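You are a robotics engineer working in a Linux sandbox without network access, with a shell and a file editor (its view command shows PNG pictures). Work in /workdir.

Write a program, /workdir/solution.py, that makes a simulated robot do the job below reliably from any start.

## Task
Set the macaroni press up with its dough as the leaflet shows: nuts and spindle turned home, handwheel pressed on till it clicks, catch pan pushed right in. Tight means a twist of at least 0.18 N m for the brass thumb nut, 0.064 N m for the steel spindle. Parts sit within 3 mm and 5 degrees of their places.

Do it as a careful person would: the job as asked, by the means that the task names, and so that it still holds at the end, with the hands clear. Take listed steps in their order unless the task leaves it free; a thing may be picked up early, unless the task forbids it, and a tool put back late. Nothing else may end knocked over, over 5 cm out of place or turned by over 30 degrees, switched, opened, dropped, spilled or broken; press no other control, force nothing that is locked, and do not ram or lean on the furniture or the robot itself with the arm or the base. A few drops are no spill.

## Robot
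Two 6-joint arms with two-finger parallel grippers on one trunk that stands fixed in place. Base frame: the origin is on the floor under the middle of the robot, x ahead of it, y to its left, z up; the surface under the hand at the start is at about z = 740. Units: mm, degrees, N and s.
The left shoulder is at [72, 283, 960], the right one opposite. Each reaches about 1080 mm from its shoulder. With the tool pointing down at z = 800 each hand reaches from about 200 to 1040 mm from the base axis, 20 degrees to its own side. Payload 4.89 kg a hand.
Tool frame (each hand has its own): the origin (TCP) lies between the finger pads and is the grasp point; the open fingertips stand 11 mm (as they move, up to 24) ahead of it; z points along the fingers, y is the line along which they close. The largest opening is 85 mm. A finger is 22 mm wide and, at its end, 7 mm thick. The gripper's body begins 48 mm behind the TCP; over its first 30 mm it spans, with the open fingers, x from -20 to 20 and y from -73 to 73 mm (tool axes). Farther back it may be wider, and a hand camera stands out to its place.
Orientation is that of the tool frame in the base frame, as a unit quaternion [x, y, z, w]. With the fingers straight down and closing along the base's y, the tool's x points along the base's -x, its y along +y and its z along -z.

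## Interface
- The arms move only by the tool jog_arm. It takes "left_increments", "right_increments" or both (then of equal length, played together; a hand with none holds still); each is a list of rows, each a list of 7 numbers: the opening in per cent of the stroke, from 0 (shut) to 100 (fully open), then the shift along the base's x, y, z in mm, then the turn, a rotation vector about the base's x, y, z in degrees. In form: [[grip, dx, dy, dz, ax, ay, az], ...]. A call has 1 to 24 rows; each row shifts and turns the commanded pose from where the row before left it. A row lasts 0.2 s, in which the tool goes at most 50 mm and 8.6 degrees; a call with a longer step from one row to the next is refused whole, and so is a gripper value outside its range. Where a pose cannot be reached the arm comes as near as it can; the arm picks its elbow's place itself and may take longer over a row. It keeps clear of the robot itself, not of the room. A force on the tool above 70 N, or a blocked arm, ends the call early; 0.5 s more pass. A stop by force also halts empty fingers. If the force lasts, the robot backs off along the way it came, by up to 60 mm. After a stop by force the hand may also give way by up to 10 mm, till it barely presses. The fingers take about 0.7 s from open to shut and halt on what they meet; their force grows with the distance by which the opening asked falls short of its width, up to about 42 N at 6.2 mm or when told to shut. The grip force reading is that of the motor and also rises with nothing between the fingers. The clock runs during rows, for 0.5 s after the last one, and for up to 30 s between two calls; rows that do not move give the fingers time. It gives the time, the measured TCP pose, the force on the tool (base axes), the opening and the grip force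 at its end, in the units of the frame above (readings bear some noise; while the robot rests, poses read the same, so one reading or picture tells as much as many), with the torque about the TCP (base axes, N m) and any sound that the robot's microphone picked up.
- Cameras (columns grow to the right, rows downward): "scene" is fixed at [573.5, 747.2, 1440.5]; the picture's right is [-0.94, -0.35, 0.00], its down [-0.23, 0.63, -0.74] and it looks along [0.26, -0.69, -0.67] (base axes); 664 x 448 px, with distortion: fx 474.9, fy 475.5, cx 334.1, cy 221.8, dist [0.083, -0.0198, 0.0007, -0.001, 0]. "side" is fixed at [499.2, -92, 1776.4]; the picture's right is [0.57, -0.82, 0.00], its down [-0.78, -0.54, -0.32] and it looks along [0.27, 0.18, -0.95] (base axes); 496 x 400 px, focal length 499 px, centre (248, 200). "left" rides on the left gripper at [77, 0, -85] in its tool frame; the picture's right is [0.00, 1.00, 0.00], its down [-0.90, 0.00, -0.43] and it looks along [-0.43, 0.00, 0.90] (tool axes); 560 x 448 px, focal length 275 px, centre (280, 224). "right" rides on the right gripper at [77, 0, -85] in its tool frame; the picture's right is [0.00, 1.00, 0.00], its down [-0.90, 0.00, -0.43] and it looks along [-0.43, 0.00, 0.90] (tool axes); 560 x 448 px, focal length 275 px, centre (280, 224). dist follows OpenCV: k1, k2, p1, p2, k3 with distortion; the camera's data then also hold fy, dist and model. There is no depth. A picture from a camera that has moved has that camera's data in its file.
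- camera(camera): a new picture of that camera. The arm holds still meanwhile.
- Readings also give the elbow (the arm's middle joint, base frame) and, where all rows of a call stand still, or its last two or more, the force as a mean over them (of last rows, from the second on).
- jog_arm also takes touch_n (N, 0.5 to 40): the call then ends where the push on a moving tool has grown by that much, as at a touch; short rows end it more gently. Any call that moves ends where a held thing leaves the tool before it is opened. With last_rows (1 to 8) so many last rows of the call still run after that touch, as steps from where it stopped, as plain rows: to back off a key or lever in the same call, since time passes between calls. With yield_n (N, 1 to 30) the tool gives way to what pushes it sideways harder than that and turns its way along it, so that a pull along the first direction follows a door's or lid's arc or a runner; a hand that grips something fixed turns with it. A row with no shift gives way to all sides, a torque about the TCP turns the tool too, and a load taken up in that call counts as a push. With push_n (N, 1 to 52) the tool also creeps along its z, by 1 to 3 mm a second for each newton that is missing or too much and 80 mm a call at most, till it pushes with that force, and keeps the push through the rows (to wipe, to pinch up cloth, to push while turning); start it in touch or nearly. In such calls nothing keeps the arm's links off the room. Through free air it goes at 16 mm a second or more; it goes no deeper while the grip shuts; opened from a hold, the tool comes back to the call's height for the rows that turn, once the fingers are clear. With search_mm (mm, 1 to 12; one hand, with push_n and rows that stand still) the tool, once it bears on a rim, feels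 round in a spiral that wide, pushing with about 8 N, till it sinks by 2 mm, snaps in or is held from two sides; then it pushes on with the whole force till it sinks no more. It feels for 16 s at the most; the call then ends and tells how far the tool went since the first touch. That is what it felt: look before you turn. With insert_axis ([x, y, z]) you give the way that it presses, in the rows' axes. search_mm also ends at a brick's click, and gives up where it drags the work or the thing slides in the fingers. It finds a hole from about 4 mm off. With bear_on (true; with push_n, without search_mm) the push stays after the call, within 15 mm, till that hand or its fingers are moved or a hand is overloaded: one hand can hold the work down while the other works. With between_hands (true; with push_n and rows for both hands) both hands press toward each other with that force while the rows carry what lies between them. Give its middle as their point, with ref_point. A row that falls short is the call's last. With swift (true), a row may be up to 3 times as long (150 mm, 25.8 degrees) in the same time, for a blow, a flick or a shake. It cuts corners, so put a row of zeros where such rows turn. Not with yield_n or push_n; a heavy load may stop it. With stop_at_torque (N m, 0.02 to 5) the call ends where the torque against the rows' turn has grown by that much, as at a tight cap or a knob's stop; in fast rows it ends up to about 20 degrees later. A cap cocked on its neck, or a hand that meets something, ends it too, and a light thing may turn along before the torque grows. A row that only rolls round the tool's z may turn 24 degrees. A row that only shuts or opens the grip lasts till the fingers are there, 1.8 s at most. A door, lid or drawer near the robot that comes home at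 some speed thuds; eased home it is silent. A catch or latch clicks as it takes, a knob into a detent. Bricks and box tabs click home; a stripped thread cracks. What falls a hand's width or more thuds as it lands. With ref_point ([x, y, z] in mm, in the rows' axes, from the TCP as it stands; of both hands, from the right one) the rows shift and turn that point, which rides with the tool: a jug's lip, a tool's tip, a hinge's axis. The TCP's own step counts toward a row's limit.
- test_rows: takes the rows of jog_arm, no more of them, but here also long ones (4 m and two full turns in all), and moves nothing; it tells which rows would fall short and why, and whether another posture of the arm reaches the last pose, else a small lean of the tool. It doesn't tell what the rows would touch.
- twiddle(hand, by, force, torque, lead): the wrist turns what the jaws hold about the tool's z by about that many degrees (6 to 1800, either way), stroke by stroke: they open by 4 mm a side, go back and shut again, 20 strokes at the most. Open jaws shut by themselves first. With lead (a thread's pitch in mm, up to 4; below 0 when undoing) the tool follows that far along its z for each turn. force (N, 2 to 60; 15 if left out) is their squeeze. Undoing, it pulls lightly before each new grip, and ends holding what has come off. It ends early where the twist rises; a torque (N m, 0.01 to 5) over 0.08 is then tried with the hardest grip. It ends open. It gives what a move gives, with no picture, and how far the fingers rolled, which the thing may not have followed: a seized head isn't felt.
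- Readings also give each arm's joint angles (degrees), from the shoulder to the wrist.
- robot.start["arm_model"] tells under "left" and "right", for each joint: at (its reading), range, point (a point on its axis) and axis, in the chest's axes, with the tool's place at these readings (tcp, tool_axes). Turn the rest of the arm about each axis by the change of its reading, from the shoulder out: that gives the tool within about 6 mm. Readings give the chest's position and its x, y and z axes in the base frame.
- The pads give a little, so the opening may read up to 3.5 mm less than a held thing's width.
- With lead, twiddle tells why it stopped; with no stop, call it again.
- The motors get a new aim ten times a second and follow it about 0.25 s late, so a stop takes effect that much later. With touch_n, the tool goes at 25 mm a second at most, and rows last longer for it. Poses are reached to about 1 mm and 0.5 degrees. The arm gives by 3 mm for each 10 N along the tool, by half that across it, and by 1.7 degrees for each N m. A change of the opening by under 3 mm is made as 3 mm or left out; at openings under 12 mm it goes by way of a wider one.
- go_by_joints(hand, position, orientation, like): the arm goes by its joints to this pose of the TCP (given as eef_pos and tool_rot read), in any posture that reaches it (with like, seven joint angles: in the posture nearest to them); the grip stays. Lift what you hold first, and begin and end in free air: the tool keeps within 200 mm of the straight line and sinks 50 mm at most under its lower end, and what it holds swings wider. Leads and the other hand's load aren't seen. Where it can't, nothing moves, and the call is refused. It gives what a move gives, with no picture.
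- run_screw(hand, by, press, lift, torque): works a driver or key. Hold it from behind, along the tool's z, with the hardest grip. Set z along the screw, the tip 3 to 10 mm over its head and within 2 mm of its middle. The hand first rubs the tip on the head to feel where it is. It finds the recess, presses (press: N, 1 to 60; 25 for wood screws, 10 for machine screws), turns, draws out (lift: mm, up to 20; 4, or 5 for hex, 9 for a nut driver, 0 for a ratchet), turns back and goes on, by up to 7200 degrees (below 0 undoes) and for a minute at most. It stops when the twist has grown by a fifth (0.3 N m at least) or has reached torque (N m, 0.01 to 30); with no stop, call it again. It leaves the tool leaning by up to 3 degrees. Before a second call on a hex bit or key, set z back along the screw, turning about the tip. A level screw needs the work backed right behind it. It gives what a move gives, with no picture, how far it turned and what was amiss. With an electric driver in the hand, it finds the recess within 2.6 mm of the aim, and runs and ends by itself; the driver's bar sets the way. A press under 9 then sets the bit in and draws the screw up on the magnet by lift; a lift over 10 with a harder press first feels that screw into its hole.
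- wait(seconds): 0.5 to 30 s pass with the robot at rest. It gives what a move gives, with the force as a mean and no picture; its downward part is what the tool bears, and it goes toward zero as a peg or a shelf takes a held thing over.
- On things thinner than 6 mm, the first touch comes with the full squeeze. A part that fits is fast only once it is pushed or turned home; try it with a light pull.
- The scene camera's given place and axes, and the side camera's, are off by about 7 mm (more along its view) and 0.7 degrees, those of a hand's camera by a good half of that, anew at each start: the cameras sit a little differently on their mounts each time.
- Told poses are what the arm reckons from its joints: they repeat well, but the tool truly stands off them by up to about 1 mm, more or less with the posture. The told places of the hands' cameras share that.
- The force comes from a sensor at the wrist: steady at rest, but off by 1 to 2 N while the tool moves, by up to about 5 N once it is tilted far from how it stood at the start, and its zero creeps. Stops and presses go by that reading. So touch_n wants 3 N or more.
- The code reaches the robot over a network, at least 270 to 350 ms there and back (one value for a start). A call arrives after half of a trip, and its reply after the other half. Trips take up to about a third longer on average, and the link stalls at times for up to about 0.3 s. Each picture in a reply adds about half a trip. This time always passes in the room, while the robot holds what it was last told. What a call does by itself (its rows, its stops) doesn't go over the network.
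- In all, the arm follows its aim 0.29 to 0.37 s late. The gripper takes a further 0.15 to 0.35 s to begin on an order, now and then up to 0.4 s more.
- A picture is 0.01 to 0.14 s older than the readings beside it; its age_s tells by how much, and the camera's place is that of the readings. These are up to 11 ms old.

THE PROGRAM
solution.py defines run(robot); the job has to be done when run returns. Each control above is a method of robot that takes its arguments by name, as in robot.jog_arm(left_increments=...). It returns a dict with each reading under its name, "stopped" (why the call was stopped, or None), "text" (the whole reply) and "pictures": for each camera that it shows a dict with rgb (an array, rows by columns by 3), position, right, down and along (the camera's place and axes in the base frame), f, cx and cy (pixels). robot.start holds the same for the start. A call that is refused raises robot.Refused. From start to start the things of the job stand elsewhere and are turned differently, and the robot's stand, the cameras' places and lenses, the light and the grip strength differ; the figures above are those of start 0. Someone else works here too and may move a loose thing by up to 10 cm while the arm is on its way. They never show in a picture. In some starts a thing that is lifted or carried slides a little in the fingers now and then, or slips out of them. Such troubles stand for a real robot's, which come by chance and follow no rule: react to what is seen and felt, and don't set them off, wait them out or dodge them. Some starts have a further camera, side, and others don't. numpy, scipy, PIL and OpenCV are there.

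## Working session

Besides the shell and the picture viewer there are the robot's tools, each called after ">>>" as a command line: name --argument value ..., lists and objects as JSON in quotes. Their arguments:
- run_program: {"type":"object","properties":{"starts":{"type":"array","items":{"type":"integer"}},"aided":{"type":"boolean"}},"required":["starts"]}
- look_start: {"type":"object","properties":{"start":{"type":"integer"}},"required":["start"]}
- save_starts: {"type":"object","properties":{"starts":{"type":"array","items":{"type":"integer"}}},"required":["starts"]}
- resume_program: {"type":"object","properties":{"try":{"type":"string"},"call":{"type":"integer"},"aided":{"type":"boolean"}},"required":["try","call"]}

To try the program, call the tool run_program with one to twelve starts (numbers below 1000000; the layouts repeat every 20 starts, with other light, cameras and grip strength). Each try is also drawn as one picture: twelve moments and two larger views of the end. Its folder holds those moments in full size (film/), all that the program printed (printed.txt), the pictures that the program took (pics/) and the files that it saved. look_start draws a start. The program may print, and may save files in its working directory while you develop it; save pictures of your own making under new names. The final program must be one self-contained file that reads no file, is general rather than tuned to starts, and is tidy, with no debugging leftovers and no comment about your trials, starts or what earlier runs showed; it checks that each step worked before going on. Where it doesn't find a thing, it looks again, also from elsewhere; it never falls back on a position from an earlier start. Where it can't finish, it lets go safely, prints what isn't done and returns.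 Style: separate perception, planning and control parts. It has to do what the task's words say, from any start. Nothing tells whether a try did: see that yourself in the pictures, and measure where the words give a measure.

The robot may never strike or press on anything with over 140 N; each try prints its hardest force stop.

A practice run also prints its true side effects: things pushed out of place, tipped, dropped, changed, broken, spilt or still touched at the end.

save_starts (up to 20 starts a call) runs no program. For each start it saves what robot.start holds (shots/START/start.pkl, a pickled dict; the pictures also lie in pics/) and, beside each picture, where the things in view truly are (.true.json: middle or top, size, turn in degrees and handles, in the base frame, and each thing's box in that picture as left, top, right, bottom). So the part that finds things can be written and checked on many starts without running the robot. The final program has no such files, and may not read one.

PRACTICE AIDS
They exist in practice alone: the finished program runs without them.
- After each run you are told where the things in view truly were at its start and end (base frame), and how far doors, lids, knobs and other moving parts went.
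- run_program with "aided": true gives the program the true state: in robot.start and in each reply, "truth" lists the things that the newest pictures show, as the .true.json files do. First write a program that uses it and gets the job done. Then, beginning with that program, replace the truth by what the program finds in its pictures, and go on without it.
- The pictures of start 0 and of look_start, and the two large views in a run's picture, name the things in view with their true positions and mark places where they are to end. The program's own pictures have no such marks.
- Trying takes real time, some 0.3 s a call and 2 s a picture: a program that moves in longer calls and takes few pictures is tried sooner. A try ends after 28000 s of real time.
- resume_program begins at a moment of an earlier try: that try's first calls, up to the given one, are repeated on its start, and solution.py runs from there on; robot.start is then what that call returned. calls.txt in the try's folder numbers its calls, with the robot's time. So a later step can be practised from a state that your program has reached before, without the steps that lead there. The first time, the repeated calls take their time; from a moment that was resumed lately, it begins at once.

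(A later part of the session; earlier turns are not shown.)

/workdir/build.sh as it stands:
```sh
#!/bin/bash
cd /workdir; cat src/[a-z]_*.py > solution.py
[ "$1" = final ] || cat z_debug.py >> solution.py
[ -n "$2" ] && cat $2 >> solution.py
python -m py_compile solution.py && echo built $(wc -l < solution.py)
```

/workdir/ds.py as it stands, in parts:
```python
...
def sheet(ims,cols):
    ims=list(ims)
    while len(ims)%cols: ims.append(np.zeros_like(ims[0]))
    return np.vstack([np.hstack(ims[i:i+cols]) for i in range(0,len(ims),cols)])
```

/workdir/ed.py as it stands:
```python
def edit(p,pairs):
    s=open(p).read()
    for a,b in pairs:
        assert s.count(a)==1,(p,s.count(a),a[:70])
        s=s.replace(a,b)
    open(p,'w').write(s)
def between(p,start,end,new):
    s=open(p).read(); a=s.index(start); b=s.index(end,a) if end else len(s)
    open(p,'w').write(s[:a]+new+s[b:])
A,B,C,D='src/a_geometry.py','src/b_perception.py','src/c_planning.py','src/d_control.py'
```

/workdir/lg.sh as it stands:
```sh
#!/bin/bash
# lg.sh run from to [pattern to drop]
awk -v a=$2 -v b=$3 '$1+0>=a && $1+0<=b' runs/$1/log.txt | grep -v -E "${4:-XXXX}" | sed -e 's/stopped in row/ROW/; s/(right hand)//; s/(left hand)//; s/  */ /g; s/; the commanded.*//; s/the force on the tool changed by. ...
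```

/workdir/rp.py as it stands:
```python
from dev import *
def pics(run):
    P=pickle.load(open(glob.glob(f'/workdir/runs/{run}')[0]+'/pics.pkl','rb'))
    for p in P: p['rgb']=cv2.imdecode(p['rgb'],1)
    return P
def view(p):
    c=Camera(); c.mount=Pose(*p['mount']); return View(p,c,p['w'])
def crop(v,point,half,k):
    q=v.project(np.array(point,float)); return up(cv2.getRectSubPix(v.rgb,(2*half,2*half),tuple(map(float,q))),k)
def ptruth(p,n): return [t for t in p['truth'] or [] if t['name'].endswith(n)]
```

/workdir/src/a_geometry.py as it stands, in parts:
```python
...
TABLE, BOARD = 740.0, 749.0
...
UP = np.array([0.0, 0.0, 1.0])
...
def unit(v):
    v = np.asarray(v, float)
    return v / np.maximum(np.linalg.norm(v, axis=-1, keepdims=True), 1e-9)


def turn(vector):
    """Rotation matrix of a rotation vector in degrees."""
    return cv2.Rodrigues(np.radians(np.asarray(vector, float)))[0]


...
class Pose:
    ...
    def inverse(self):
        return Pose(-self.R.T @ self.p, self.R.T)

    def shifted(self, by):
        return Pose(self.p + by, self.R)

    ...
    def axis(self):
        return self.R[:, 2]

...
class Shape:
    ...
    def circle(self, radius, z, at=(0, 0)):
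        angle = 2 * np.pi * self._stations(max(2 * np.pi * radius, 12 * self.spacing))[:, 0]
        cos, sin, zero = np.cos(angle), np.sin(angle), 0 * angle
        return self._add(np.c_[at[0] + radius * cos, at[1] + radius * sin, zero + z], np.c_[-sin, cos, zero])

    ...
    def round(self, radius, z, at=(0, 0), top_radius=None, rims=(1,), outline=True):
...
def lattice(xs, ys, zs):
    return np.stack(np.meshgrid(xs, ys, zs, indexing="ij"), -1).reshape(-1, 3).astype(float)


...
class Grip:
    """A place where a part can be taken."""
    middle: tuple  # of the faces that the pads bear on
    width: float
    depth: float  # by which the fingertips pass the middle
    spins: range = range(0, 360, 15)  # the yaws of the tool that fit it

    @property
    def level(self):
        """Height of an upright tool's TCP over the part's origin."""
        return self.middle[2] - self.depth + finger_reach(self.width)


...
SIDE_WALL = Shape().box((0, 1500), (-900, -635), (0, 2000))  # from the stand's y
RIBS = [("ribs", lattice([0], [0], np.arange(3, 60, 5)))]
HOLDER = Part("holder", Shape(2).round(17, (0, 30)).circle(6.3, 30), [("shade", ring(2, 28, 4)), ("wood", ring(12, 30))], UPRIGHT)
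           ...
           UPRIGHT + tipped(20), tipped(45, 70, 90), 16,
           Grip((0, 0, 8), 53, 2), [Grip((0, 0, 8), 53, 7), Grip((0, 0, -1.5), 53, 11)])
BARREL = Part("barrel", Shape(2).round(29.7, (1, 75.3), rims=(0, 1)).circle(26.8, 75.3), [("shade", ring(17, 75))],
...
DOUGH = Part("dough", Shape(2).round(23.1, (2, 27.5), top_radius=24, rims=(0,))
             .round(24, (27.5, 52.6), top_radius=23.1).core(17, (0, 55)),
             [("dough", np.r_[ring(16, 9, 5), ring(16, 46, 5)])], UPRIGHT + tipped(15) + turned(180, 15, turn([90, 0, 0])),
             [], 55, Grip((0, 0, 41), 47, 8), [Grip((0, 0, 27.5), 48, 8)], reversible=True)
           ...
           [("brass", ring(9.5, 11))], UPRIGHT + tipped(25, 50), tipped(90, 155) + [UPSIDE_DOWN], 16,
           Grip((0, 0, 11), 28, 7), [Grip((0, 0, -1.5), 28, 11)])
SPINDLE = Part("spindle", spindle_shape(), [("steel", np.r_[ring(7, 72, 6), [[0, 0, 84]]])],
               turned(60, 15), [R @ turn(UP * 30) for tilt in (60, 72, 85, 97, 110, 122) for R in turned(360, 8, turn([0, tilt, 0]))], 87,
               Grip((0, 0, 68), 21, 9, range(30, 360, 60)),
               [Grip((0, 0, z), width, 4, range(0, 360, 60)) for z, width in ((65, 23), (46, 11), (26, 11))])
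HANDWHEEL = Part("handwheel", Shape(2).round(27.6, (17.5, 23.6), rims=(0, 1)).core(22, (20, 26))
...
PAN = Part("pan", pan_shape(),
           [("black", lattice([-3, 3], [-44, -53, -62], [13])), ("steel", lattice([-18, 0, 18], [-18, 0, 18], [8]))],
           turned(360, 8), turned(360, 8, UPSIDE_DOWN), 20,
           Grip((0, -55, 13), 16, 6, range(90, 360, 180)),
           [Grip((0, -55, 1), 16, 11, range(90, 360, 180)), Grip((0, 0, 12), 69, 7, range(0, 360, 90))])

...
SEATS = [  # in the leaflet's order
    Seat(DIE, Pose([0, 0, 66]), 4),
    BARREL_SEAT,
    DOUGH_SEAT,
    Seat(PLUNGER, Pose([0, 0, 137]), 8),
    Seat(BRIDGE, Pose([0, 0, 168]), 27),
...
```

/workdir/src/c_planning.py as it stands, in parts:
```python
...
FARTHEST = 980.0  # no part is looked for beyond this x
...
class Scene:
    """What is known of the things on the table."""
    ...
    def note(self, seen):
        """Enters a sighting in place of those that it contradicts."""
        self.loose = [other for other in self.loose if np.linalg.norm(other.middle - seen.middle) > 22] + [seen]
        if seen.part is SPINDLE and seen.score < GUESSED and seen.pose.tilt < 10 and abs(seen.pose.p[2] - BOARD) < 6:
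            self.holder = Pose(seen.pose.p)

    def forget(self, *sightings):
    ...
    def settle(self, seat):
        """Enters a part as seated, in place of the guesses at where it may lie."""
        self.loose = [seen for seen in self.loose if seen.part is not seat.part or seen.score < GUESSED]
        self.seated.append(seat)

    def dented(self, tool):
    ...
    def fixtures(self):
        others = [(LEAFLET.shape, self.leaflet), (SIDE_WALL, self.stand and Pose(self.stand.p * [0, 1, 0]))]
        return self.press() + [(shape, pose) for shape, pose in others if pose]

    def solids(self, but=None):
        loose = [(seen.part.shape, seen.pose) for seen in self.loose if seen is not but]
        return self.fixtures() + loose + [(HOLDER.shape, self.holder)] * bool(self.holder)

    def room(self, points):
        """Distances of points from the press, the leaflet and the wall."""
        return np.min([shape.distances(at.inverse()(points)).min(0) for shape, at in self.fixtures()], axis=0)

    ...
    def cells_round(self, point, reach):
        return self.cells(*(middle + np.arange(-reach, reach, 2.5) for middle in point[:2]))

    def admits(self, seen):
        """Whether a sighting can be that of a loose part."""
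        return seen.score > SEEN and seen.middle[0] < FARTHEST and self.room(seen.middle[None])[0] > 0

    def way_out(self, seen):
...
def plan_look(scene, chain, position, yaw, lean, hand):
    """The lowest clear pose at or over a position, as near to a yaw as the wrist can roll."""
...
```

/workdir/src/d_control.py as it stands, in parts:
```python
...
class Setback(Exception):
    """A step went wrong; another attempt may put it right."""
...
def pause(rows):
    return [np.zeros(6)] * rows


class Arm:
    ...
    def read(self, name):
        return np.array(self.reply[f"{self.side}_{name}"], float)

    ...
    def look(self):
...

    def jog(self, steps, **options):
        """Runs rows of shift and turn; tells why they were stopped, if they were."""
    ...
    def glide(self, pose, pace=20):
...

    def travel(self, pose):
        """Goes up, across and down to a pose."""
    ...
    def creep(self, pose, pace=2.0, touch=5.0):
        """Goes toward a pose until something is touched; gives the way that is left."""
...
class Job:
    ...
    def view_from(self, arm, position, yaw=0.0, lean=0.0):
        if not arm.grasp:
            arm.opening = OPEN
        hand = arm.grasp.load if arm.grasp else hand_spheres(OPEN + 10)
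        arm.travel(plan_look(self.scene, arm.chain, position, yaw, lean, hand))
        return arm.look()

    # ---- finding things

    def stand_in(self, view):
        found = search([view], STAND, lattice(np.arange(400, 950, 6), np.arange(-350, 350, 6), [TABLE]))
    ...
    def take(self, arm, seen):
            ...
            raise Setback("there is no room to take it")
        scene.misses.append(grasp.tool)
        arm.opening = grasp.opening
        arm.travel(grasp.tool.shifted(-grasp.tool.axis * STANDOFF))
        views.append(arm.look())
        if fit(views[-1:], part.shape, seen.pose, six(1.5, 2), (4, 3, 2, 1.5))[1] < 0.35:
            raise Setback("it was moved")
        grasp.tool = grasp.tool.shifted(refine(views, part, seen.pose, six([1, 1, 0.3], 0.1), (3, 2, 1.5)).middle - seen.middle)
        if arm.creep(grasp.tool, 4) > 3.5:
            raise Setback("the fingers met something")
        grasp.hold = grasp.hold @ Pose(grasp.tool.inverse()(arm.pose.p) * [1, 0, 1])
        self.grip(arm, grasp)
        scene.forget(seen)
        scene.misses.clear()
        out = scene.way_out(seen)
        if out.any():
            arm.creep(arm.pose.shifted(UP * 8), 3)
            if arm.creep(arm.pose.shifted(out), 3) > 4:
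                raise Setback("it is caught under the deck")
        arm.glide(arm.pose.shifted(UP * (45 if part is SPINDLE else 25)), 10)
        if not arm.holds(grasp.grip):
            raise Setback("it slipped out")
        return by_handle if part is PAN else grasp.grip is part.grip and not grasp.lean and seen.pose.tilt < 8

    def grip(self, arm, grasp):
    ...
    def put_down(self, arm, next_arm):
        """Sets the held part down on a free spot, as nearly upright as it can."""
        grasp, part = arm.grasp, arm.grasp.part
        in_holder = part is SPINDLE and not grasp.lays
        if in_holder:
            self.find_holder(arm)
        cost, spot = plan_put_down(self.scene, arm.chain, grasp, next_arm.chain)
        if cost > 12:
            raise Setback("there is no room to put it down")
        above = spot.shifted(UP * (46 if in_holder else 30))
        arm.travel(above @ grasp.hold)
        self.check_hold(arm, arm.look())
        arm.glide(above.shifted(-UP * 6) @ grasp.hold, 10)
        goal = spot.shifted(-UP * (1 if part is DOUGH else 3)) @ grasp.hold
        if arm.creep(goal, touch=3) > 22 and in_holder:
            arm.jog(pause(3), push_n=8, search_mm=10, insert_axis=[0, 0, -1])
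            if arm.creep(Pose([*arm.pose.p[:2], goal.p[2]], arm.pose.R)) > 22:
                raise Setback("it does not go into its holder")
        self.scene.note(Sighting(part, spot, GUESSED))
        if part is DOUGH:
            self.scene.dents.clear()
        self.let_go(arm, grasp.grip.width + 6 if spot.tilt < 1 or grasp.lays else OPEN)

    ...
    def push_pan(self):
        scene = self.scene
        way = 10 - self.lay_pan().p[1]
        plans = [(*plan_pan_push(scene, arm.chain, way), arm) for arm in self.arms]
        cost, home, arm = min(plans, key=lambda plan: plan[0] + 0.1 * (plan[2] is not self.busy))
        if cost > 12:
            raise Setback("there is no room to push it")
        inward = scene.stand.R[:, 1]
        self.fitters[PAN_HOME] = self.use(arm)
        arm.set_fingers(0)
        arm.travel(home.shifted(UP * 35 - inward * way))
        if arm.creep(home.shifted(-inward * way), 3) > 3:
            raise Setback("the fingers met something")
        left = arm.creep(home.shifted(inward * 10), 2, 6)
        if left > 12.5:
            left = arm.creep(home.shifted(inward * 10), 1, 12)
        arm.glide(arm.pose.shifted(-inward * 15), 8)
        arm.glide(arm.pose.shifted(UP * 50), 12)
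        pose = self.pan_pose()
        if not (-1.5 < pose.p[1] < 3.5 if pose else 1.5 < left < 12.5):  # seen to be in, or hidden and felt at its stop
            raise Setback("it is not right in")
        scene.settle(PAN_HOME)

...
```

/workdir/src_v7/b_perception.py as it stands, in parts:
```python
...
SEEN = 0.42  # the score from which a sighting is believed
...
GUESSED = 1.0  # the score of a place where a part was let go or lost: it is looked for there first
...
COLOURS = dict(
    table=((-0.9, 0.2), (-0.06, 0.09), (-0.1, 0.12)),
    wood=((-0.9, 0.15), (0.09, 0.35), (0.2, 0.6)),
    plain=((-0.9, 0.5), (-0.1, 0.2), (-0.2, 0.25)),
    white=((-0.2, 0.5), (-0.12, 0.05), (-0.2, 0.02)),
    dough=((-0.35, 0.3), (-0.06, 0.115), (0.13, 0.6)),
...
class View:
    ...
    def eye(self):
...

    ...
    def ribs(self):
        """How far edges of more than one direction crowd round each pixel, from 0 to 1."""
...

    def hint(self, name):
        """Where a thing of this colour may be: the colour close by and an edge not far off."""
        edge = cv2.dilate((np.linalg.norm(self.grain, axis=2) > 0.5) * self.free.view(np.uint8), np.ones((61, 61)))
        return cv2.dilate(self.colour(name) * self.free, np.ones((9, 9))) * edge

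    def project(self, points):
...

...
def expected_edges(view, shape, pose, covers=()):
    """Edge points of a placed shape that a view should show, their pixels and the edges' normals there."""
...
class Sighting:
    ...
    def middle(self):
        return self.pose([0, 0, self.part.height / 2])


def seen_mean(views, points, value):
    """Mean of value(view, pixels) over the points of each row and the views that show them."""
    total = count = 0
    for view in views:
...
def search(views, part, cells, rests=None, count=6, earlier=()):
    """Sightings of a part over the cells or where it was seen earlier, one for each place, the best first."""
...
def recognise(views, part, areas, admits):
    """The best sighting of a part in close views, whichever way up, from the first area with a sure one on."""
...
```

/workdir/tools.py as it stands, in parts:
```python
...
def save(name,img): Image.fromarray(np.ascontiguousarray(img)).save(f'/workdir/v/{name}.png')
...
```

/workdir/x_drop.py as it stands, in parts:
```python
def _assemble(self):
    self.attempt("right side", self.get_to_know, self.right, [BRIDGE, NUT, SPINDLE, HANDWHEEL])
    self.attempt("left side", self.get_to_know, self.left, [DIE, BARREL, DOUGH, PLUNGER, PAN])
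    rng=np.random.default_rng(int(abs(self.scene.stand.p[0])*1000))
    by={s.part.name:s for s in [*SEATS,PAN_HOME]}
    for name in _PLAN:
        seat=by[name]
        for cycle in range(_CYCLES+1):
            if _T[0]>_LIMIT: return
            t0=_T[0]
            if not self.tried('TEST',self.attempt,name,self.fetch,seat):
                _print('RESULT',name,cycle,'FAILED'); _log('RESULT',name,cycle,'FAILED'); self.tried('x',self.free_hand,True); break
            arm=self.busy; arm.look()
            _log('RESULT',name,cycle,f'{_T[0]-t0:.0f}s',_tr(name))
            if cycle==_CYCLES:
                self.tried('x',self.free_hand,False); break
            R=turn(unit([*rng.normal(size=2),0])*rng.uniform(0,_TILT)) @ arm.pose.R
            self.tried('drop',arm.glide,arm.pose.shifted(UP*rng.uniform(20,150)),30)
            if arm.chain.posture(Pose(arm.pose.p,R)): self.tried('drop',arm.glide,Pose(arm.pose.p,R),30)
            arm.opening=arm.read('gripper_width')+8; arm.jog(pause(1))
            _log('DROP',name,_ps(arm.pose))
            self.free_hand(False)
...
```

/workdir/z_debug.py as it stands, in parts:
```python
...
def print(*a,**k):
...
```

```bash
cd /workdir && t=$(grep -m1 "FORCED DROP nut" runs/035_start258/log.txt | awk '{print int($1)}'); W=140 ./lg.sh 035_start258 $t $((t+900)) 'look|jog|search|stand|on press|seat check|screw' | head -26; grep -B4 -m2 "nut: the fingers missed" runs/035_start258/log.txt | cut -c1-110;  t=$(grep -m1 "FORCED DROP nut" runs/035_start245/log.txt | awk '{print int($1)}'); W=140 ./lg.sh 035_start245 $t $((t+170)) 'look|jog|search|stand|on press|seat check|screw' | head
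```

```text
1055.7 FORCED DROP nut [731.9 -78.4 994.8] y-116 t179.8 [(751, -110, 757, -124, 180), (826, 49, 930, -164, 0)]
1058.4 == nut: forced drop
1087.0 recognise nut [119, 120] 0.72 ev113 t180 [ 752.5 -110.5 757.1] [(751, -110, 757, -124, 180), (826, 49, 930, -164, 0)]
1095.3 recognise nut [121, 122] 0.67 ev98 t180 [ 752.3 -111. 757.2] [(751, -110, 757, -124, 180), (826, 49, 930, -164, 0)]
1111.2 recognise nut [121, 122, 123, 124] 0.62 ev168 t180 [ 751.8 -111. 757.5] [(751, -110, 757, -124, 180), (826, 49, 930, -164, 0)]
1111.2 grasp 2.97 grip (0, 0, -1.5) lean -128 spare 20 [ 739.3 -110.9 776.8] y180 t128.0
1139.9 == nut: the fingers missed it
1183.6 recognise nut [132, 133] 0.67 ev97 t180 [ 761.3 -110.9 757.1] [(760, -110, 757, -130, 180), (826, 49, 930, -164, 0)]
1199.5 recognise nut [132, 133, 134, 135] 0.62 ev165 t180 [ 760.5 -110.9 757.6] [(760, -110, 757, -130, 180), (826, 49, 930, -164, 0)]
1199.5 grasp 3.07 grip (0, 0, -1.5) lean 180 spare 20 [ 760.5 -110.9 779.9] y150 t180.0
1227.8 == nut: the fingers missed it
1254.7 recognise nut [140, 141] 0.68 ev102 t180 [ 761. -111.6 757.1] [(760, -110, 757, -130, 180), (826, 49, 930, -164, 0)]
1270.2 recognise nut [140, 141, 142, 143] 0.61 ev158 t180 [ 760.4 -111.6 757.6] [(760, -110, 757, -130, 180), (826, 49, 930, -164, 0)]
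1270.2 grasp 3.08 grip (0, 0, -1.5) lean 135 spare 20 [ 749.2 -111.6 778.3] y-0 t135.0
1296.1 == nut: the fingers missed it
1344.5 recognise nut [151, 152] 0.69 ev103 t180 [ 768.5 -111. 757.1] [(767, -110, 757, -137, 180), (826, 49, 930, -164, 0)]
1360.7 recognise nut [151, 152, 153, 154] 0.65 ev183 t180 [ 768.1 -111. 757.5] [(767, -110, 757, -137, 180), (826, 49, 930, -164, 0)]
1360.7 grasp 3.12 grip (0, 0, -1.5) lean -165 spare 20 [ 770.5 -113.4 779.4] y-45 t165.0
1388.5 == nut: the fingers missed it
1422.2 recognise nut [159, 160] 0.65 ev91 t180 [ 766.9 -112.6 757.1] [(766, -111, 757, -137, 180), (826, 49, 930, -164, 0)]
1438.4 recognise nut [159, 160, 161, 162] 0.60 ev156 t180 [ 766.5 -112.3 757.5] [(766, -111, 757, -137, 180), (826, 49, 930, -164, 0)]
1438.4 grasp 3.24 grip (0, 0, -1.5) lean 165 spare 20 [ 767. -115.6 779.4] y100 t165.0
1473.8 == nut: the fingers missed it
1518.7 recognise nut [170, 171] 0.70 ev107 t180 [ 764.7 -110.8 757.2] [(763, -110, 757, -134, 180), (826, 49, 930, -164, 0)]
1534.3 recognise nut [170, 171, 172, 173] 0.62 ev164 t180 [ 764.2 -110.8 757.6] [(763, -110, 757, -134, 180), (826, 49, 930, -164, 0)]
1534.3 grasp 3.34 grip (0, 0, -1.5) lean 180 spare 20 [ 764.2 -110.8 779.9] y-80 t180.0
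1132.3  look #125 r [2.7 0.2 3.3]
1136.4   jog r n13 {'touch_n': 5.0} p[ 739.6 -110.9  777.7] roll12 w47.9/48 ff0.1 F[-3.6 -1.4 -0.8] Mz0.1  
1137.8   jog r n2  p[ 739.5 -111.   777.7] roll12 w47.9/48 ff0.0 F[-3.5 -1.4 -0.7] Mz0.1  
1139.9   jog r n1  p[ 739.3 -110.8  779.6] roll12 w0.0/0 ff22.4 F[-4.5 -1.   2.8] Mz0.08  
1139.9 == nut: the fingers missed it
--
1220.6  look #136 r [-0.6 -0.8 -0.1]
1224.7   jog r n13 {'touch_n': 5.0} p[ 761.2 -110.7  779.9] roll44 w48.3/48 ff0.0 F[ 0.3  0.  -0.5] Mz0.01  
1226.1   jog r n2  p[ 761.3 -110.6  780. ] roll44 w48.3/48 ff0.1 F[ 0.5 -0.2 -0.4] Mz0.0  
1227.8   jog r n1  p[ 761.4 -110.4  780.8] roll44 w15.7/0 ff31.9 F[1.3 0.6 1. ] Mz-0.01  
1227.8 == nut: the fingers missed it
 984.3 FORCED DROP nut [ 599.5 -297.7 953.9] y-177 t179.9 [(631, -141, 757, -176, 0), (599, -297, 757, -41, 0)]
 986.6 == nut: forced drop
1015.8 recognise nut [131, 132] 0.81 ev103 t0 [ 598.8 -297.7 757. ] [(631, -141, 757, -176, 0), (599, -297, 757, -41, 0)]
1015.8 grasp 0.08 grip (0, 0, 11) lean 0 spare 20 [ 598.8 -297.7 776.9] y-178 t180.0
1029.2 == nut: the fingers missed it
1072.3 recognise nut [140, 141] 0.83 ev107 t0 [ 631. -142.1 757. ] [(631, -141, 757, -176, 0), (684, -279, 757, -48, 0)]
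1072.3 grasp 0.09 grip (0, 0, 11) lean 0 spare 20 [ 631. -142.1 776.8] y-165 t180.0
1087.8 plan_seating 0.06 [ 64. 0. 189.] y-45 t0.0
1095.8 held nut 0.83 [0. 0. 0. 0. 0. 0.] at [611.5 10.2 954.8] t0 [(611, 11, 955, -49, 0), (684, -279, 757, -48, 0)]
1098.4 held nut 0.83 [0. 0. 0. 0. 0. 0.] at [611.6 10.2 953.5] t0 [(611, 11, 953, -49, 0), (684, -279, 757, -48, 0)]
```

```bash
cd /workdir && t=$(grep -m1 "FORCED DROP spindle" runs/035_start258/log.txt | awk '{print int($1)}'); W=125 ./lg.sh 035_start258 $t 9999 'look|jog|search|stand \[|on press|seat check|screw|recognise spindle \[[0-9]+, [0-9]+\] 0' | sed -E 's/\[[0-9]+(, [0-9]+)+\] //; s/\[0. 0. 0. 0. 0. 0.\]//' | head -62
```

```text
2359.3 FORCED DROP spindle [ 793.5 -100.2 1031.2] y-108 t179.8 [(756, -110, 755, 33, 96)]
2361.6 == spindle: forced drop
2418.4 recognise spindle 0.68 ev269 t96 [ 757.1 -110.7 756.3] [(756, -110, 755, 33, 96)]
2418.4 grasp 2.41 grip (0, 0, 26) lean -90 spare 10 [ 760.9 -128.6 779.2] y136 t153.8
2445.3 == spindle: the fingers missed it
2513.8 recognise spindle 0.68 ev271 t99 [ 759.4 -108.2 756.2] [(758, -107, 755, -61, 98)]
2513.8 grasp 1.62 grip (0, 0, 26) lean 105 spare 20 [ 774.5 -120.4 779.3] y-43 t173.2
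2537.6 plan_put_down 2.30 [ 526.6 -150.4 746.6] y0 t86.0
2546.1 == spindle: ROW 16 : the held thing left the tool
2607.0 recognise spindle 0.68 ev279 t84 [ 639.3 -148.6 758.6] [(638, -147, 757, 123, 84)]
2607.0 grasp 1.13 grip (0, 0, 65) lean 60 spare 20 [ 662.9 -130.9 779.4] y-143 t156.2
2642.8 recognise holder 0.67 ev63 t0 [ 827.3 -254.3 749. ] []
2642.8 plan_put_down 0.59 [ 827.3 -254.3 749. ] y0 t0.0
2648.6 held spindle 0.64  at [ 829.6 -253.7 842.1] t0 [(835, -254, 842, 81, 3)]
2673.0 == spindle: it does not go into its holder
2688.3 recognise holder 0.64 ev56 t0 [ 827.3 -253.9 749.1] []
2688.3 plan_put_down 0.59 [ 827.3 -253.9 749.1] y0 t0.0
2693.8 held spindle 0.42  at [ 829.5 -254.4 842.7] t0 [(835, -253, 845, 90, 4)]
2718.2 == spindle: it does not go into its holder
2733.6 recognise holder 0.69 ev66 t0 [ 827.6 -254.2 749. ] []
2733.6 plan_put_down 0.59 [ 827.6 -254.2 749. ] y0 t0.0
2739.2 held spindle 0.55  at [ 830.1 -254.6 843. ] t0 [(834, -254, 848, 91, 1)]
2764.0 == spindle: it does not go into its holder
2838.7 recognise spindle 0.63 ev234 t92 [ 796.1 -285.2 762.3] [(794, -283, 758, -88, 86)]
2838.7 grasp 1.40 grip (0, 0, 26) lean -90 spare 20 [ 812.7 -284.3 783.5] y178 t175.6
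2858.9 == spindle: the fingers met something
2907.7 recognise spindle 0.64 ev244 t89 [ 795.8 -284.8 761.2] [(795, -283, 758, -88, 86)]
2907.7 grasp 1.41 grip (0, 0, 65) lean -90 spare 20 [ 774.6 -283.8 781.6] y178 t178.6
2931.6 == spindle: the fingers missed it
2993.9 recognise spindle None [(797, -278, 758, 4, 86)]
3016.7 recognise spindle None [(797, -278, 758, 4, 86)]
3016.7 == spindle: it is not where it was
3087.1 recognise spindle 0.62 ev223 t91 [ 798.6 -280.3 761.8] [(797, -278, 758, 4, 86)]
3087.1 grasp 1.92 grip (0, 0, 65) lean -60 spare 20 [ 766.6 -279.7 778.5] y-175 t148.4
3116.9 plan_put_down 1.91 [ 765. -398. 746.2] y90 t86.0
3126.1 held spindle 0.45  at [ 762.7 -357.7 780.6] t86 [(764, -354, 776, -120, 81)]
3174.2 recognise spindle 0.68 ev276 t88 [ 766.4 -356.2 750.9] [(765, -355, 749, -88, 86)]
3174.2 grasp 1.00 grip (0, 0, 65) lean 45 spare 20 [ 763.7 -321. 766.2] y-86 t136.6
3214.9 recognise holder None []
3222.9 recognise holder None []
3222.9 == spindle: its holder is not to be seen
3239.1 recognise holder None []
3247.0 recognise holder None []
3247.0 == spindle: its holder is not to be seen
3262.8 recognise holder None []
3270.8 recognise holder None []
3270.8 == spindle: its holder is not to be seen
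3356.0 recognise spindle 0.71 ev303 t86 [868.4 -95.7 749.7] [(867, -95, 749, -31, 86)]
3356.0 grasp 1.43 grip (0, 0, 65) lean 90 spare 20 [ 885.3 -106.1 771.4] y149 t175.6
3379.8 == spindle: ROW 1 : the held thing left the tool
3427.9 recognise spindle 0.69 ev289 t86 [870.6 -95.5 749.8] [(869, -94, 749, -31, 86)]
3427.9 grasp 1.49 grip (0, 0, 65) lean -90 spare 20 [ 887.7 -105.7 771.4] y-31 t175.9
3448.0 == spindle: the fingers missed it
3514.2 recognise spindle 0.69 ev286 t86 [870.6 -95.5 749.9] [(870, -94, 749, -32, 86)]
3514.2 grasp 2.03 grip (0, 0, 65) lean 90 spare 20 [ 887.5 -106. 771.6] y148 t175.7
3540.4 == spindle: the fingers missed it
3584.9 recognise spindle 0.63 ev236 t86 [869.7 -95.6 749.4] [(869, -95, 749, -31, 86)]
3584.9 grasp 2.35 grip (0, 0, 68) lean -90 spare 20 [ 889.4 -107.6 769.5] y-31 t175.7
3608.0 == spindle: the fingers missed it
3679.0 recognise spindle 0.68 ev275 t86 [869.3 -96.4 749.9] [(868, -95, 749, -32, 86)]
3679.0 grasp 2.63 grip (0, 0, 65) lean 90 spare 20 [ 886.1 -107.1 771.6] y148 t175.7
3707.6 == spindle: ROW 1 : the force on the tool passed its limit at 70 N (the readings are from after the stop)
```

```bash
cd /workdir && cat > t86.py <<'E'
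import glob,re,collections
runs=sorted(glob.glob('runs/02[6-9]_*')+glob.glob('runs/03[0-9]_*')); n=0; with_=0
for r in runs:
    try: L=open(r+'/log.txt').read().split('\n')
    except: continue
    if not any('== handwheel' in l or '== spindle' in l for l in L): continue
    n+=1; out=[]; z0=None; t0=None
    for i,l in enumerate(L):
        m=re.search(r'jog . n(\d+) .*p\[([^\]]*)\]',l)
        if m and m[1]=='1' and z0 is None or ' grasp ' in l: pass
        if m and m[1]=='1': z0=[float(v) for v in m[2].split()]; t0=float(l.split()[0])
        if m and 'held thing left' in l and m[1]!='1':
            p=[float(v) for v in m[2].split()]; name=next((x.split('== ')[1].split(':')[0] for x in L[i:i+8] if '== ' in x),'?')
            out.append(f"{name[:5]}/{float(l.split()[0])-t0:.0f}s/dz{p[2]-z0[2]:.0f}")
    if out: with_+=1; print(r[5:].replace('_start',':'),' '.join(out))
print(n,with_)
E
python t86.py
```

```text
026:104 die/5s/dz217 plung/2s/dz25
026:107 plung/5s/dz198
026:117 barre/4s/dz120 barre/2s/dz24
027:122 spind/1s/dz22
027:129 die/2s/dz25
028:151 spind/121s/dz66
030:186 die/2s/dz25 die/5s/dz24
030:191 barre/5s/dz198 nut/4s/dz148 nut/5s/dz227 nut/6s/dz30
030:194 nut/4s/dz144
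030:196 die/4s/dz126 dough/6s/dz197
032:201 nut/2s/dz25 spind/2s/dz44
032:207 die/6s/dz207
033:230 dough/6s/dz54 pan/4s/dz153
033:236 handw/6s/dz274
034:241 spind/2s/dz45
034:251 die/4s/dz162 plung/4s/dz170
034:255 spind/2s/dz45
034:258 plung/4s/dz197 handw/4s/dz165
035:258 die/2s/dz25 die/5s/dz198 plung/4s/dz170 pan l/2s/dz25 spind/11s/dz46
035:262 die/6s/dz207 dough/7s/dz207 plung/2s/dz25 nut/4s/dz122 nut/2s/dz25 pan/2s/dz25
035:274 dough/2s/dz25 nut/2s/dz25
67 21
```

```bash
cd /workdir && for t in 2445 2931 3379 3448 3707; do W=120 ./lg.sh 035_start258 $((t-8)) $((t+1)) 'search|n2 |==' | sed "s/{'touch_n': 5.0}//"; done; W=130 ./lg.sh 035_start258 2648 2674 'search|n2 '; grep -E "look #" runs/035_start258/log.txt | awk '($1>2630&&$1<2650)||($1>3200&&$1<3224)||($1>3695&&$1<3707){printf "%s %s; ",$1,$3}'
```

```text
2438.3 jog r n23 p[ 743. -140. 824.1] roll54 w20.6/21 ff0.0 F[-2.2 -0.1 -1.2] Mz-0.09 
2438.3 look #252 r [ 1. -0.6 0.7]
2442.4 jog r n13  p[ 761.2 -128.8 780.2] roll54 w20.6/21 ff0.0 F[-1.7 -0.1 -1.2] Mz-0.08 
2445.3 jog r n1 p[ 761.1 -128.8 780.3] roll54 w0.0/0 ff26.1 F[-1.4 -0.4 -1.2] Mz-0.05 
2923.8 jog r n25 p[ 774.4 -284.2 832.2] roll2 w43.0/43 ff0.2 F[ 0.6 0.4 -1. ] Mz-0.03 
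2923.8 look #303 r [-0.1 -0. -0.1]
2927.9 jog r n13  p[ 774.8 -284.3 781.2] roll2 w43.0/43 ff0.1 F[-0.1 0.4 -1.1] Mz-0.02 
2931.6 jog r n1 p[ 775.4 -284.1 786.5] roll2 w14.3/0 ff31.5 F[-1.7 0.3 8.2] Mz-0.05 
3372.0 jog r n21 p[ 882.5 -106. 821.2] roll43 w43.0/43 ff0.0 F[-0.9 0.5 -0.5] Mz-0.03 
3372.0 look #354 r [-0.2 -1.1 0.4]
3376.1 jog r n13  p[ 885.4 -105.6 771.8] roll44 w43.0/43 ff0.1 F[ 0. 0.1 -1.2] Mz-0.01 
3379.8 jog r n1 p[ 886.8 -105.1 781. ] roll44 w0.0/0 ff19.9 F[-0.6 0.6 0.1] Mz-0.03 ROW 1 : the held thing left the tool
3441.1 jog r n11 p[ 884.4 -104.9 821.7] roll-136 w43.0/43 ff0.0 F[-0.3 1. -1.4] Mz-0.03 
3441.1 look #362 r [-3.9 1. -0.4]
3445.2 jog r n13  p[ 886.9 -105.6 770.6] roll-137 w43.0/43 ff0.1 F[-0.3 0.8 -1.6] Mz-0.02 
3448.0 jog r n1 p[ 887.7 -105.4 778.4] roll-137 w12.9/0 ff31.9 F[-0.8 -0.1 10. ] Mz-0.05 
3700.4 jog r n29 p[ 883.6 -104.3 821.6] roll45 w43.8/43 ff0.1 F[ 0.6 0.5 -1.5] Mz-0.01 
3700.4 look #392 r [-0.4 -1.3 0.4]
3704.5 jog r n13  p[ 885.8 -106.5 772.1] roll45 w43.8/43 ff0.1 F[ 0.2 0.5 -1.3] Mz-0.01 
3707.6 jog r n1 p[ 887.1 -106.5 781. ] roll45 w0.0/0 ff25.4 F[-2.1 -0.4 1.5] Mz-0.02 ROW 1 : the force on the tool passe
2648.6 jog r n20 p[ 809.8 -253.8 868.9] roll2 w21.3/0 ff31.7 F[-3.9 -1.8 -1.9] Mz0.14 
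2648.6 look #276 r [2.4 0.2 4.2]
2648.6 held spindle 0.64 [0. 0. 0. 0. 0. 0.] at [ 829.6 -253.7 842.1] t0 [(835, -254, 842, 81, 3)]
2651.1 jog r n4 p[ 809.8 -253.8 864. ] roll2 w20.6/0 ff32.0 F[-3.8 -0.7 -1.7] Mz0.01 
2654.0 jog r n22 {'touch_n': 3} p[ 809.8 -253.8 849.3] roll2 w20.6/0 ff32.2 F[-3.3 -1.2 -1. ] Mz0.06 ROW 10 : TOUCH
2673.0 jog r n14 {'touch_n': 5.0} p[ 809.7 -260. 846.7] roll4 w20.6/0 ff32.4 F[-2.6 -0.9 -0.9] Mz0.05 ROW 3 : TOUCH
2673.0 == spindle: it does not go into its holder
2638.5 #274; 2642.8 #275; 2648.6 #276; 3210.1 #330; 3214.9 #331; 3218.6 #332; 3222.9 #333; 3700.4 #392; 
```

```bash
cd /workdir && cat > t82.py <<'E'
from rp import *
P=pics('035_start258'); a=[]
for i in (274,275,276,330,331,332):
    v=view(P[i]); im=up(v.rgb,2).copy()
    for pose,col in ((Pose([821,-251,749]),(0,255,0)),(Pose([827.3,-254.3,749]),(255,0,0))):
        for q in expected_edges(v,HOLDER.shape,pose)[1]: cv2.circle(im,tuple(((q+0.5)*2).astype(int)),1,col,-1)
    q=v.project(np.array([821,-251,775.]))*2; a.append(cv2.getRectSubPix(im,(420,420),tuple(map(float,q)))); print(i,v.eye.p.round(),ptruth(P[i],'fittings board')[:1] and ptruth(P[i],'fittings board')[0]['centre'])
save('a',sheet(a,3))
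E
python t82.py
```

```text
274 [ 761. -247. 1014.] [743.0, -203.0, 759.0]
275 [ 765. -147. 1015.] [743.0, -203.0, 759.0]
276 [ 687. -250.  852.] [743.0, -203.0, 759.0]
330 [ 743.  -29. 1104.] [743.0, -203.0, 759.0]
331 [ 740.   68. 1119.] [743.0, -203.0, 759.0]
332 [ 797.  -22. 1081.] [743.0, -203.0, 759.0]
```

View /workdir/v/a.png

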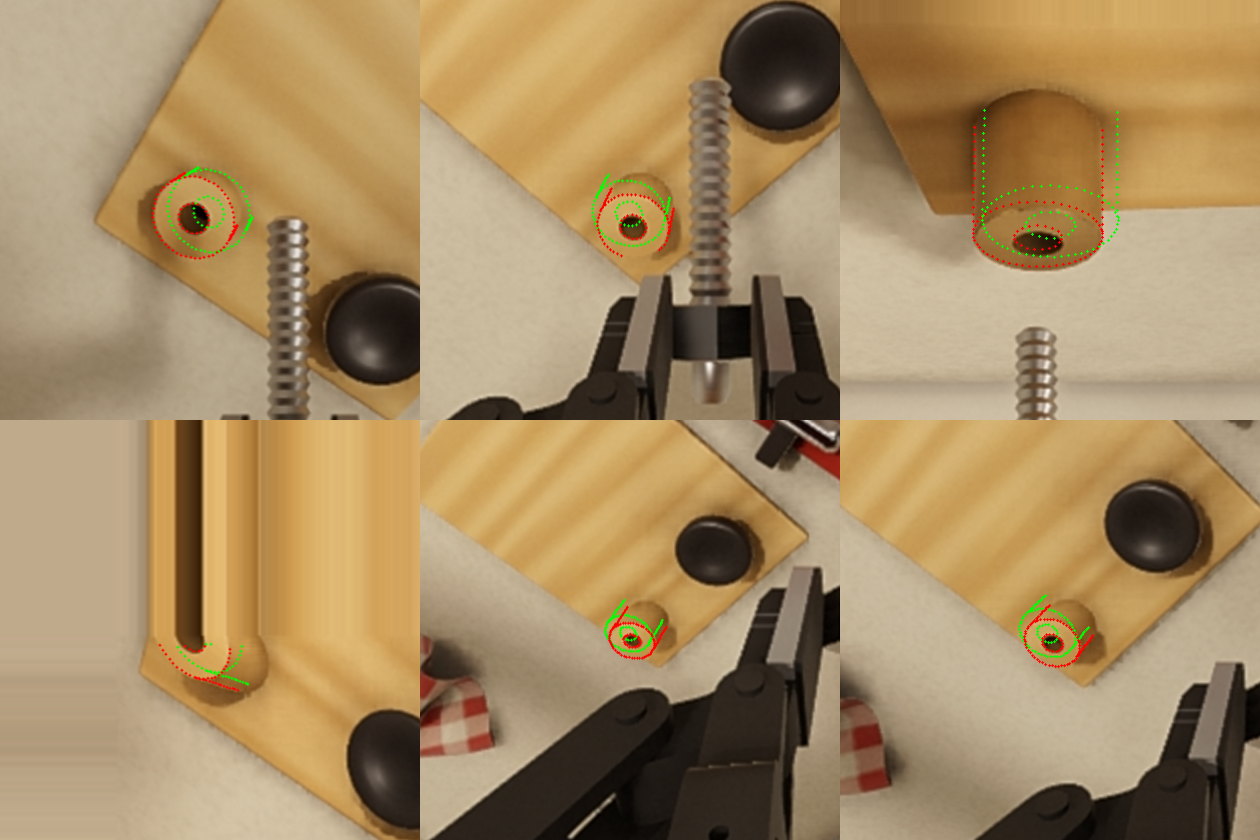

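```bash
cd /workdir
cat > e91.py <<'E'
from ed import *
edit(A,[('''    spins: range = range(0, 360, 15)  # the yaws of the tool that fit it
''','''    spins: range = range(0, 360, 15)  # the yaws of the tool that fit it
    feel: float = 0  # how much deeper the fingers go unless they touch the ground first
'''),
("Grip((0, 0, -1.5), 53, 11)","Grip((0, 0, -1.5), 53, 11, feel=3)"),
("[Grip((0, 0, -1.5), 28, 11)]","[Grip((0, 0, -1.5), 28, 11, feel=4)]"),
("[Grip((0, 0, z), width, 4, range(0, 360, 60)) for","[Grip((0, 0, z), width, 4, range(0, 360, 60), 4) for"),
("[Grip((0, -55, 1), 16, 11, range(90, 360, 180)), ","[Grip((0, -55, 1), 16, 11, range(90, 360, 180), 3), "),
])
edit(B,[('''    def hint(self, name):''','''    def overlook(self, points):
        """Takes nothing within the outline of some points for ribs."""
        ahead = points[self.eye.inverse()(points)[:, 2] > 20]
        if len(ahead):
            cv2.fillConvexPoly(self.ribs, cv2.convexHull(self.project(ahead).astype(np.int32)), 0)

    def hint(self, name):''')])
edit(A,[('''RIBS = [''','''PRINT = lattice(np.linspace(-364, 56, 15), np.linspace(5, 328, 12), [0])  # over the leaflet's face
RIBS = [''')])
edit(C,[('''        if seen.part is SPINDLE and seen.score < GUESSED and seen.pose.tilt < 10 and abs(seen.pose.p[2] - BOARD) < 6:
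            self.holder = Pose(seen.pose.p)
''',''),
('''        """Enters a part as seated, in place of the guesses at where it may lie."""
        self.loose = [seen for seen in self.loose if seen.part is not seat.part or seen.score < GUESSED]
        self.seated.append(seat)
''','''        """Enters a part as seated, in place of all sightings but those that may be of its twin."""
        self.seated.append(seat)
        twin = any(other.part is seat.part for other in SEATS if other not in self.seated)
        self.loose = [seen for seen in self.loose if seen.part is not seat.part or (twin and seen.score < GUESSED)]
'''),
('''        return self.fixtures() + loose + [(HOLDER.shape, self.holder)] * bool(self.holder)
''','''        holders = [self.holder] if self.holder else [seen.pose for seen in self.loose if seen.in_holder]
        return self.fixtures() + loose + [(HOLDER.shape, pose) for pose in holders]
'''),
('''        """Whether a sighting can be that of a loose part."""
        return seen.score > SEEN and seen.middle[0] < FARTHEST and self.room(seen.middle[None])[0] > 0
''','''        """Whether a sighting can be that of a loose part: low down or over the deck, and inside nothing."""
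        low = seen.middle[2] < BOARD + 55 or np.all(np.abs(self.stand.inverse()(seen.middle)[:2]) < [95, 55])
        return seen.score > SEEN and low and seen.middle[0] < FARTHEST and self.room(seen.middle[None])[0] > 0
''')])
edit(B,[('''        return self.pose([0, 0, self.part.height / 2])
''','''        return self.pose([0, 0, self.part.height / 2])

    @property
    def in_holder(self):
        return self.part is SPINDLE and self.pose.tilt < 10 and abs(self.pose.p[2] - BOARD) < 6
''')])
edit(D,[('''        arm.travel(plan_look(self.scene, arm.chain, position, yaw, lean, hand))
        return arm.look()
''','''        arm.travel(plan_look(self.scene, arm.chain, position, yaw, lean, hand))
        view = arm.look()
        if self.scene.leaflet:
            view.overlook(self.scene.leaflet(PRINT))
        return view
'''),
('''        if arm.creep(grasp.tool, 4) > 3.5:
''','''        if arm.creep(grasp.tool.shifted(grasp.tool.axis * grasp.grip.feel), 4) > 3.5 + grasp.grip.feel:
'''),
('''        scene.misses.clear()
''','''        scene.misses.clear()
        if seen.in_holder:
            scene.holder = Pose(seen.pose.p)
'''),
('''        arm.glide(above.shifted(-UP * 6) @ grasp.hold, 10)
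        goal = spot.shifted(-UP * (1 if part is DOUGH else 3)) @ grasp.hold
        if arm.creep(goal, touch=3) > 22 and in_holder:
            arm.jog(pause(3), push_n=8, search_mm=10, insert_axis=[0, 0, -1])
            if arm.creep(Pose([*arm.pose.p[:2], goal.p[2]], arm.pose.R)) > 22:
                raise Setback("it does not go into its holder")
''','''        start, goal = above.shifted(-UP * 6) @ grasp.hold, spot.shifted(-UP * (1 if part is DOUGH else 3)) @ grasp.hold
        unsure = unit(np.cross(goal.R[:, 1], UP))  # the picture hardly tells where along this line the tip is
        for by in (0, 3, -3, 6, -6, 9, -9):
            arm.glide(start.shifted(unsure * by), 10)
            if arm.creep(goal.shifted(unsure * by), 1.5 if in_holder else 2, 3) < 22 or not in_holder:
                break
        else:
            raise Setback("it does not go into its holder")
'''),
("if not (-1.5 < pose.p[1] < 3.5 if pose else","if not (-2.3 < pose.p[1] < 3.5 if pose else"),
])
E
python e91.py && cat > t87.py <<'E'
from rp import *
import re,sys
base=list(PAN.patches); fl=base[1][1]
COLOURS['mirror']=((-1.1,0.6),(-0.12,0.4),(-0.2,0.55))
var={'steel':base,'mirror':[base[0],('mirror',fl)],'none':base[:1]}
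def err(s,t):
    c=s.pose([0,-17.5,9.5]); return np.linalg.norm(c-t['centre'])
for r in sorted(glob.glob('runs/03[23]_*'))[int(sys.argv[1])::2]:
    L=open(r+'/log.txt').read(); m=re.search(r'search pan \[(\d+), (\d+), (\d+)\]',L); P=pics(r[5:]); V=[view(P[int(k)]) for k in m.groups()]
    sc=Scene(); sc.stand=Pose(*P[int(m[1])]['stand']); t=next(ptruth(P[int(k)],'pan')[0] for k in m.groups() if ptruth(P[int(k)],'pan'))
    cells=sc.cells(np.arange(330,FARTHEST,3),sc.stand.p[1]+np.arange(0,560,3)); out=[]
    m=re.search(r'recognise pan \[(\d+), (\d+)\]',L); W=m and [view(P[int(k)]) for k in m.groups()]
    for n,p in var.items():
        PAN.patches=p; f=[s for s in search(V,PAN,cells,PAN.rests,30)]
        o=f'{n} {f[0].score:.2f} e{err(f[0],t):.0f} 2nd {f[1].score if len(f)>1 else 0:.2f}'
        if W:
            t2=ptruth(P[int(m[1])],'pan')[0]; s=recognise(W,PAN,[sc.cells_round(np.array(t2['centre']),70)],sc.admits); o+=f' close {s.score:.2f} e{err(s,t2):.1f} t{s.pose.tilt:.0f}/{t2["tilt"]:.0f}' if s else ' close None'
        out.append(o)
    print(r[14:],' | '.join(out),flush=True)
E
(OMP_NUM_THREADS=1 python t87.py 0 > /tmp/o0 2>&1 & OMP_NUM_THREADS=1 python t87.py 1 > /tmp/o1 2>&1; wait; cat /tmp/o0 /tmp/o1)
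```

```text
201 steel 0.70 e0 2nd 0.29 close 0.73 e0.9 t0/0 | mirror 0.70 e0 2nd 0.29 close 0.73 e0.9 t0/0 | none 0.70 e0 2nd 0.29 close 0.73 e0.9 t0/0
204 steel 0.62 e2 2nd 0.27 close 0.70 e1.3 t11/11 | mirror 0.62 e2 2nd 0.34 close 0.70 e1.3 t11/11 | none 0.62 e2 2nd 0.38 close 0.70 e1.3 t11/11
208 steel 0.77 e1 2nd 0.25 close 0.69 e1.1 t0/0 | mirror 0.77 e1 2nd 0.27 close 0.69 e1.1 t0/0 | none 0.77 e1 2nd 0.27 close 0.69 e1.1 t0/0
213 steel 0.80 e1 2nd 0.30 close 0.83 e1.3 t0/0 | mirror 0.83 e1 2nd 0.33 close 0.83 e1.3 t0/0 | none 0.83 e1 2nd 0.33 close 0.83 e1.3 t0/0
218 steel 0.86 e1 2nd 0.30 close 0.83 e0.8 t0/0 | mirror 0.86 e1 2nd 0.38 close 0.83 e0.8 t0/0 | none 0.86 e1 2nd 0.38 close 0.83 e0.8 t0/0
222 steel 0.82 e1 2nd 0.31 close 0.77 e1.0 t0/0 | mirror 0.82 e1 2nd 0.34 close 0.77 e1.0 t0/0 | none 0.82 e1 2nd 0.34 close 0.77 e1.0 t0/0
224 steel 0.70 e1 2nd 0.26 close 0.70 e0.5 t11/11 | mirror 0.70 e1 2nd 0.36 close 0.70 e0.5 t11/11 | none 0.70 e1 2nd 0.40 close 0.70 e0.5 t11/11
228 steel 0.73 e1 2nd 0.21 close 0.70 e0.9 t0/0 | mirror 0.78 e1 2nd 0.26 close 0.70 e0.9 t0/0 | none 0.78 e1 2nd 0.26 close 0.70 e0.9 t0/0
233 steel 0.83 e1 2nd 0.26 close 0.79 e0.9 t0/0 | mirror 0.84 e1 2nd 0.27 close 0.80 e0.9 t0/0 | none 0.84 e1 2nd 0.27 close 0.80 e0.9 t0/0
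238 steel 0.75 e2 2nd 0.28 close 0.76 e1.1 t0/0 | mirror 0.76 e2 2nd 0.31 close 0.76 e1.1 t0/0 | none 0.76 e2 2nd 0.31 close 0.76 e1.1 t0/0
203 steel 0.76 e1 2nd 0.29 close 0.77 e0.8 t10/10 | mirror 0.78 e1 2nd 0.31 close 0.80 e0.8 t10/10 | none 0.78 e1 2nd 0.31 close 0.80 e0.8 t10/10
207 steel 0.81 e1 2nd 0.29 close 0.75 e1.5 t0/0 | mirror 0.82 e1 2nd 0.41 close 0.77 e1.5 t0/0 | none 0.82 e1 2nd 0.49 close 0.77 e1.5 t0/0
210 steel 0.67 e3 2nd 0.32 close 0.70 e2.8 t9/9 | mirror 0.68 e3 2nd 0.36 close 0.72 e2.8 t9/9 | none 0.68 e3 2nd 0.36 close 0.72 e2.8 t9/9
217 steel 0.59 e2 2nd 0.21 close 0.71 e0.5 t9/9 | mirror 0.67 e4 2nd 0.31 close 0.71 e0.5 t9/9 | none 0.67 e4 2nd 0.31 close 0.71 e0.5 t9/9
219 steel 0.69 e1 2nd 0.27 close 0.75 e0.8 t0/0 | mirror 0.81 e1 2nd 0.31 close 0.76 e0.8 t0/0 | none 0.81 e1 2nd 0.31 close 0.76 e0.8 t0/0
223 steel 0.74 e2 2nd 0.29 close 0.78 e0.9 t10/10 | mirror 0.76 e2 2nd 0.32 close 0.79 e0.9 t10/10 | none 0.76 e2 2nd 0.32 close 0.79 e0.9 t10/10
227 steel 0.81 e1 2nd 0.29 close 0.75 e0.6 t0/0 | mirror 0.83 e1 2nd 0.44 close 0.77 e0.6 t0/0 | none 0.83 e1 2nd 0.53 close 0.77 e0.6 t0/0
230 steel 0.79 e1 2nd 0.31 close 0.77 e0.8 t9/9 | mirror 0.80 e1 2nd 0.39 close 0.79 e0.8 t9/9 | none 0.80 e1 2nd 0.39 close 0.79 e0.8 t9/9
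236 steel 0.77 e1 2nd 0.27 close 0.76 e0.6 t0/0 | mirror 0.78 e1 2nd 0.34 close 0.76 e0.6 t0/0 | none 0.78 e1 2nd 0.34 close 0.76 e0.6 t0/0
239 steel 0.65 e2 2nd 0.25 close 0.76 e0.9 t0/0 | mirror 0.78 e2 2nd 0.30 close 0.76 e0.9 t0/0 | none 0.78 e2 2nd 0.30 close 0.76 e0.9 t0/0
```

```bash
cd /workdir && python - <<'E'
from ed import *
edit(A,[('("steel", lattice([-18, 0, 18]','("mirror", lattice([-18, 0, 18]')])
edit(B,[('''    steel=(''','''    mirror=((-1.1, 0.6), (-0.12, 0.4), (-0.2, 0.55)),
    steel=(''')])
E
cat > t88.py <<'E'
from rp import *
P=pics('035_start267'); sc=Scene(); sc.stand=Pose(*P[171]['stand']); sc.seated=list(SEATS)
for idx in ((171,172),(173,174),(173,174,175,176),(189,190,191,192)):
    V=[view(P[i]) for i in idx]; s=recognise(V,PAN,[sc.cells_round(np.array([557,45,0]),r) for r in (70,150)],sc.admits)
    print(idx,s and f'{s.score:.2f} {s.pose([0,-17.5,9.5]).round()} y{s.pose.yaw:.0f} t{s.pose.tilt:.0f}','true 555 51 761 -155 17')
P=pics('035_start277')
sc=Scene(); sc.stand=Pose(*P[90]['stand']); sc.seated=SEATS[:7]
sc.leaflet=Pose([863.7,-17.4,740.1],turn(UP*-90)@turn([55,0,0]))
for idx in ((88,89),(90,91),(90,91,94,95),(102,103),(104,105)):
    V=[view(P[i]) for i in idx]; [v.overlook(sc.leaflet(PRINT)) for v in V]
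    s=recognise(V,SPINDLE,[sc.cells_round(np.array([871,-103,900]),r) for r in (70,150)],sc.admits)
    print(idx,s and f'{s.score:.2f} {s.middle.round()} {s.pose.axis.round(2)}','true 869 -102 749')
E
OMP_NUM_THREADS=1 python t88.py
```

```text
(171, 172) 0.64 [556.  52. 756.] y-153 t12 true 555 51 761 -155 17
(173, 174) 0.78 [554.  51. 762.] y-155 t18 true 555 51 761 -155 17
(173, 174, 175, 176) 0.54 [554.  50. 762.] y-155 t18 true 555 51 761 -155 17
(189, 190, 191, 192) 0.54 [554.  51. 761.] y-155 t18 true 555 51 761 -155 17
(88, 89) 0.73 [ 872. -103.  748.] [ 0.96 -0.28  0.04] true 869 -102 749
(90, 91) 0.54 [ 867. -107.  749.] [ 0.94 -0.32  0.07] true 869 -102 749
(90, 91, 94, 95) 0.66 [ 869. -102.  749.] [ 0.96 -0.28  0.09] true 869 -102 749
(102, 103) 0.55 [ 865. -106.  754.] [ 0.93 -0.29  0.21] true 869 -102 749
(104, 105) None true 869 -102 749
```

```bash
cd /workdir && sed -e "s/rng.uniform(20,150)/rng.uniform(90,220)/; s/rng.uniform(0,_TILT)/(rng.uniform(30,50) if name=='nut' else rng.uniform(0,_TILT))/; s/^_CYCLES,_LIMIT,_TILT=.*/_CYCLES,_LIMIT,_TILT=4,2300,5; ATTEMPTS=8/; s/^_PLAN=.*/_PLAN=['spindle','nut','pan']/" x_drop.py > x_drop2.py && ./build.sh debug x_drop2.py
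```

```text
built 2062
```

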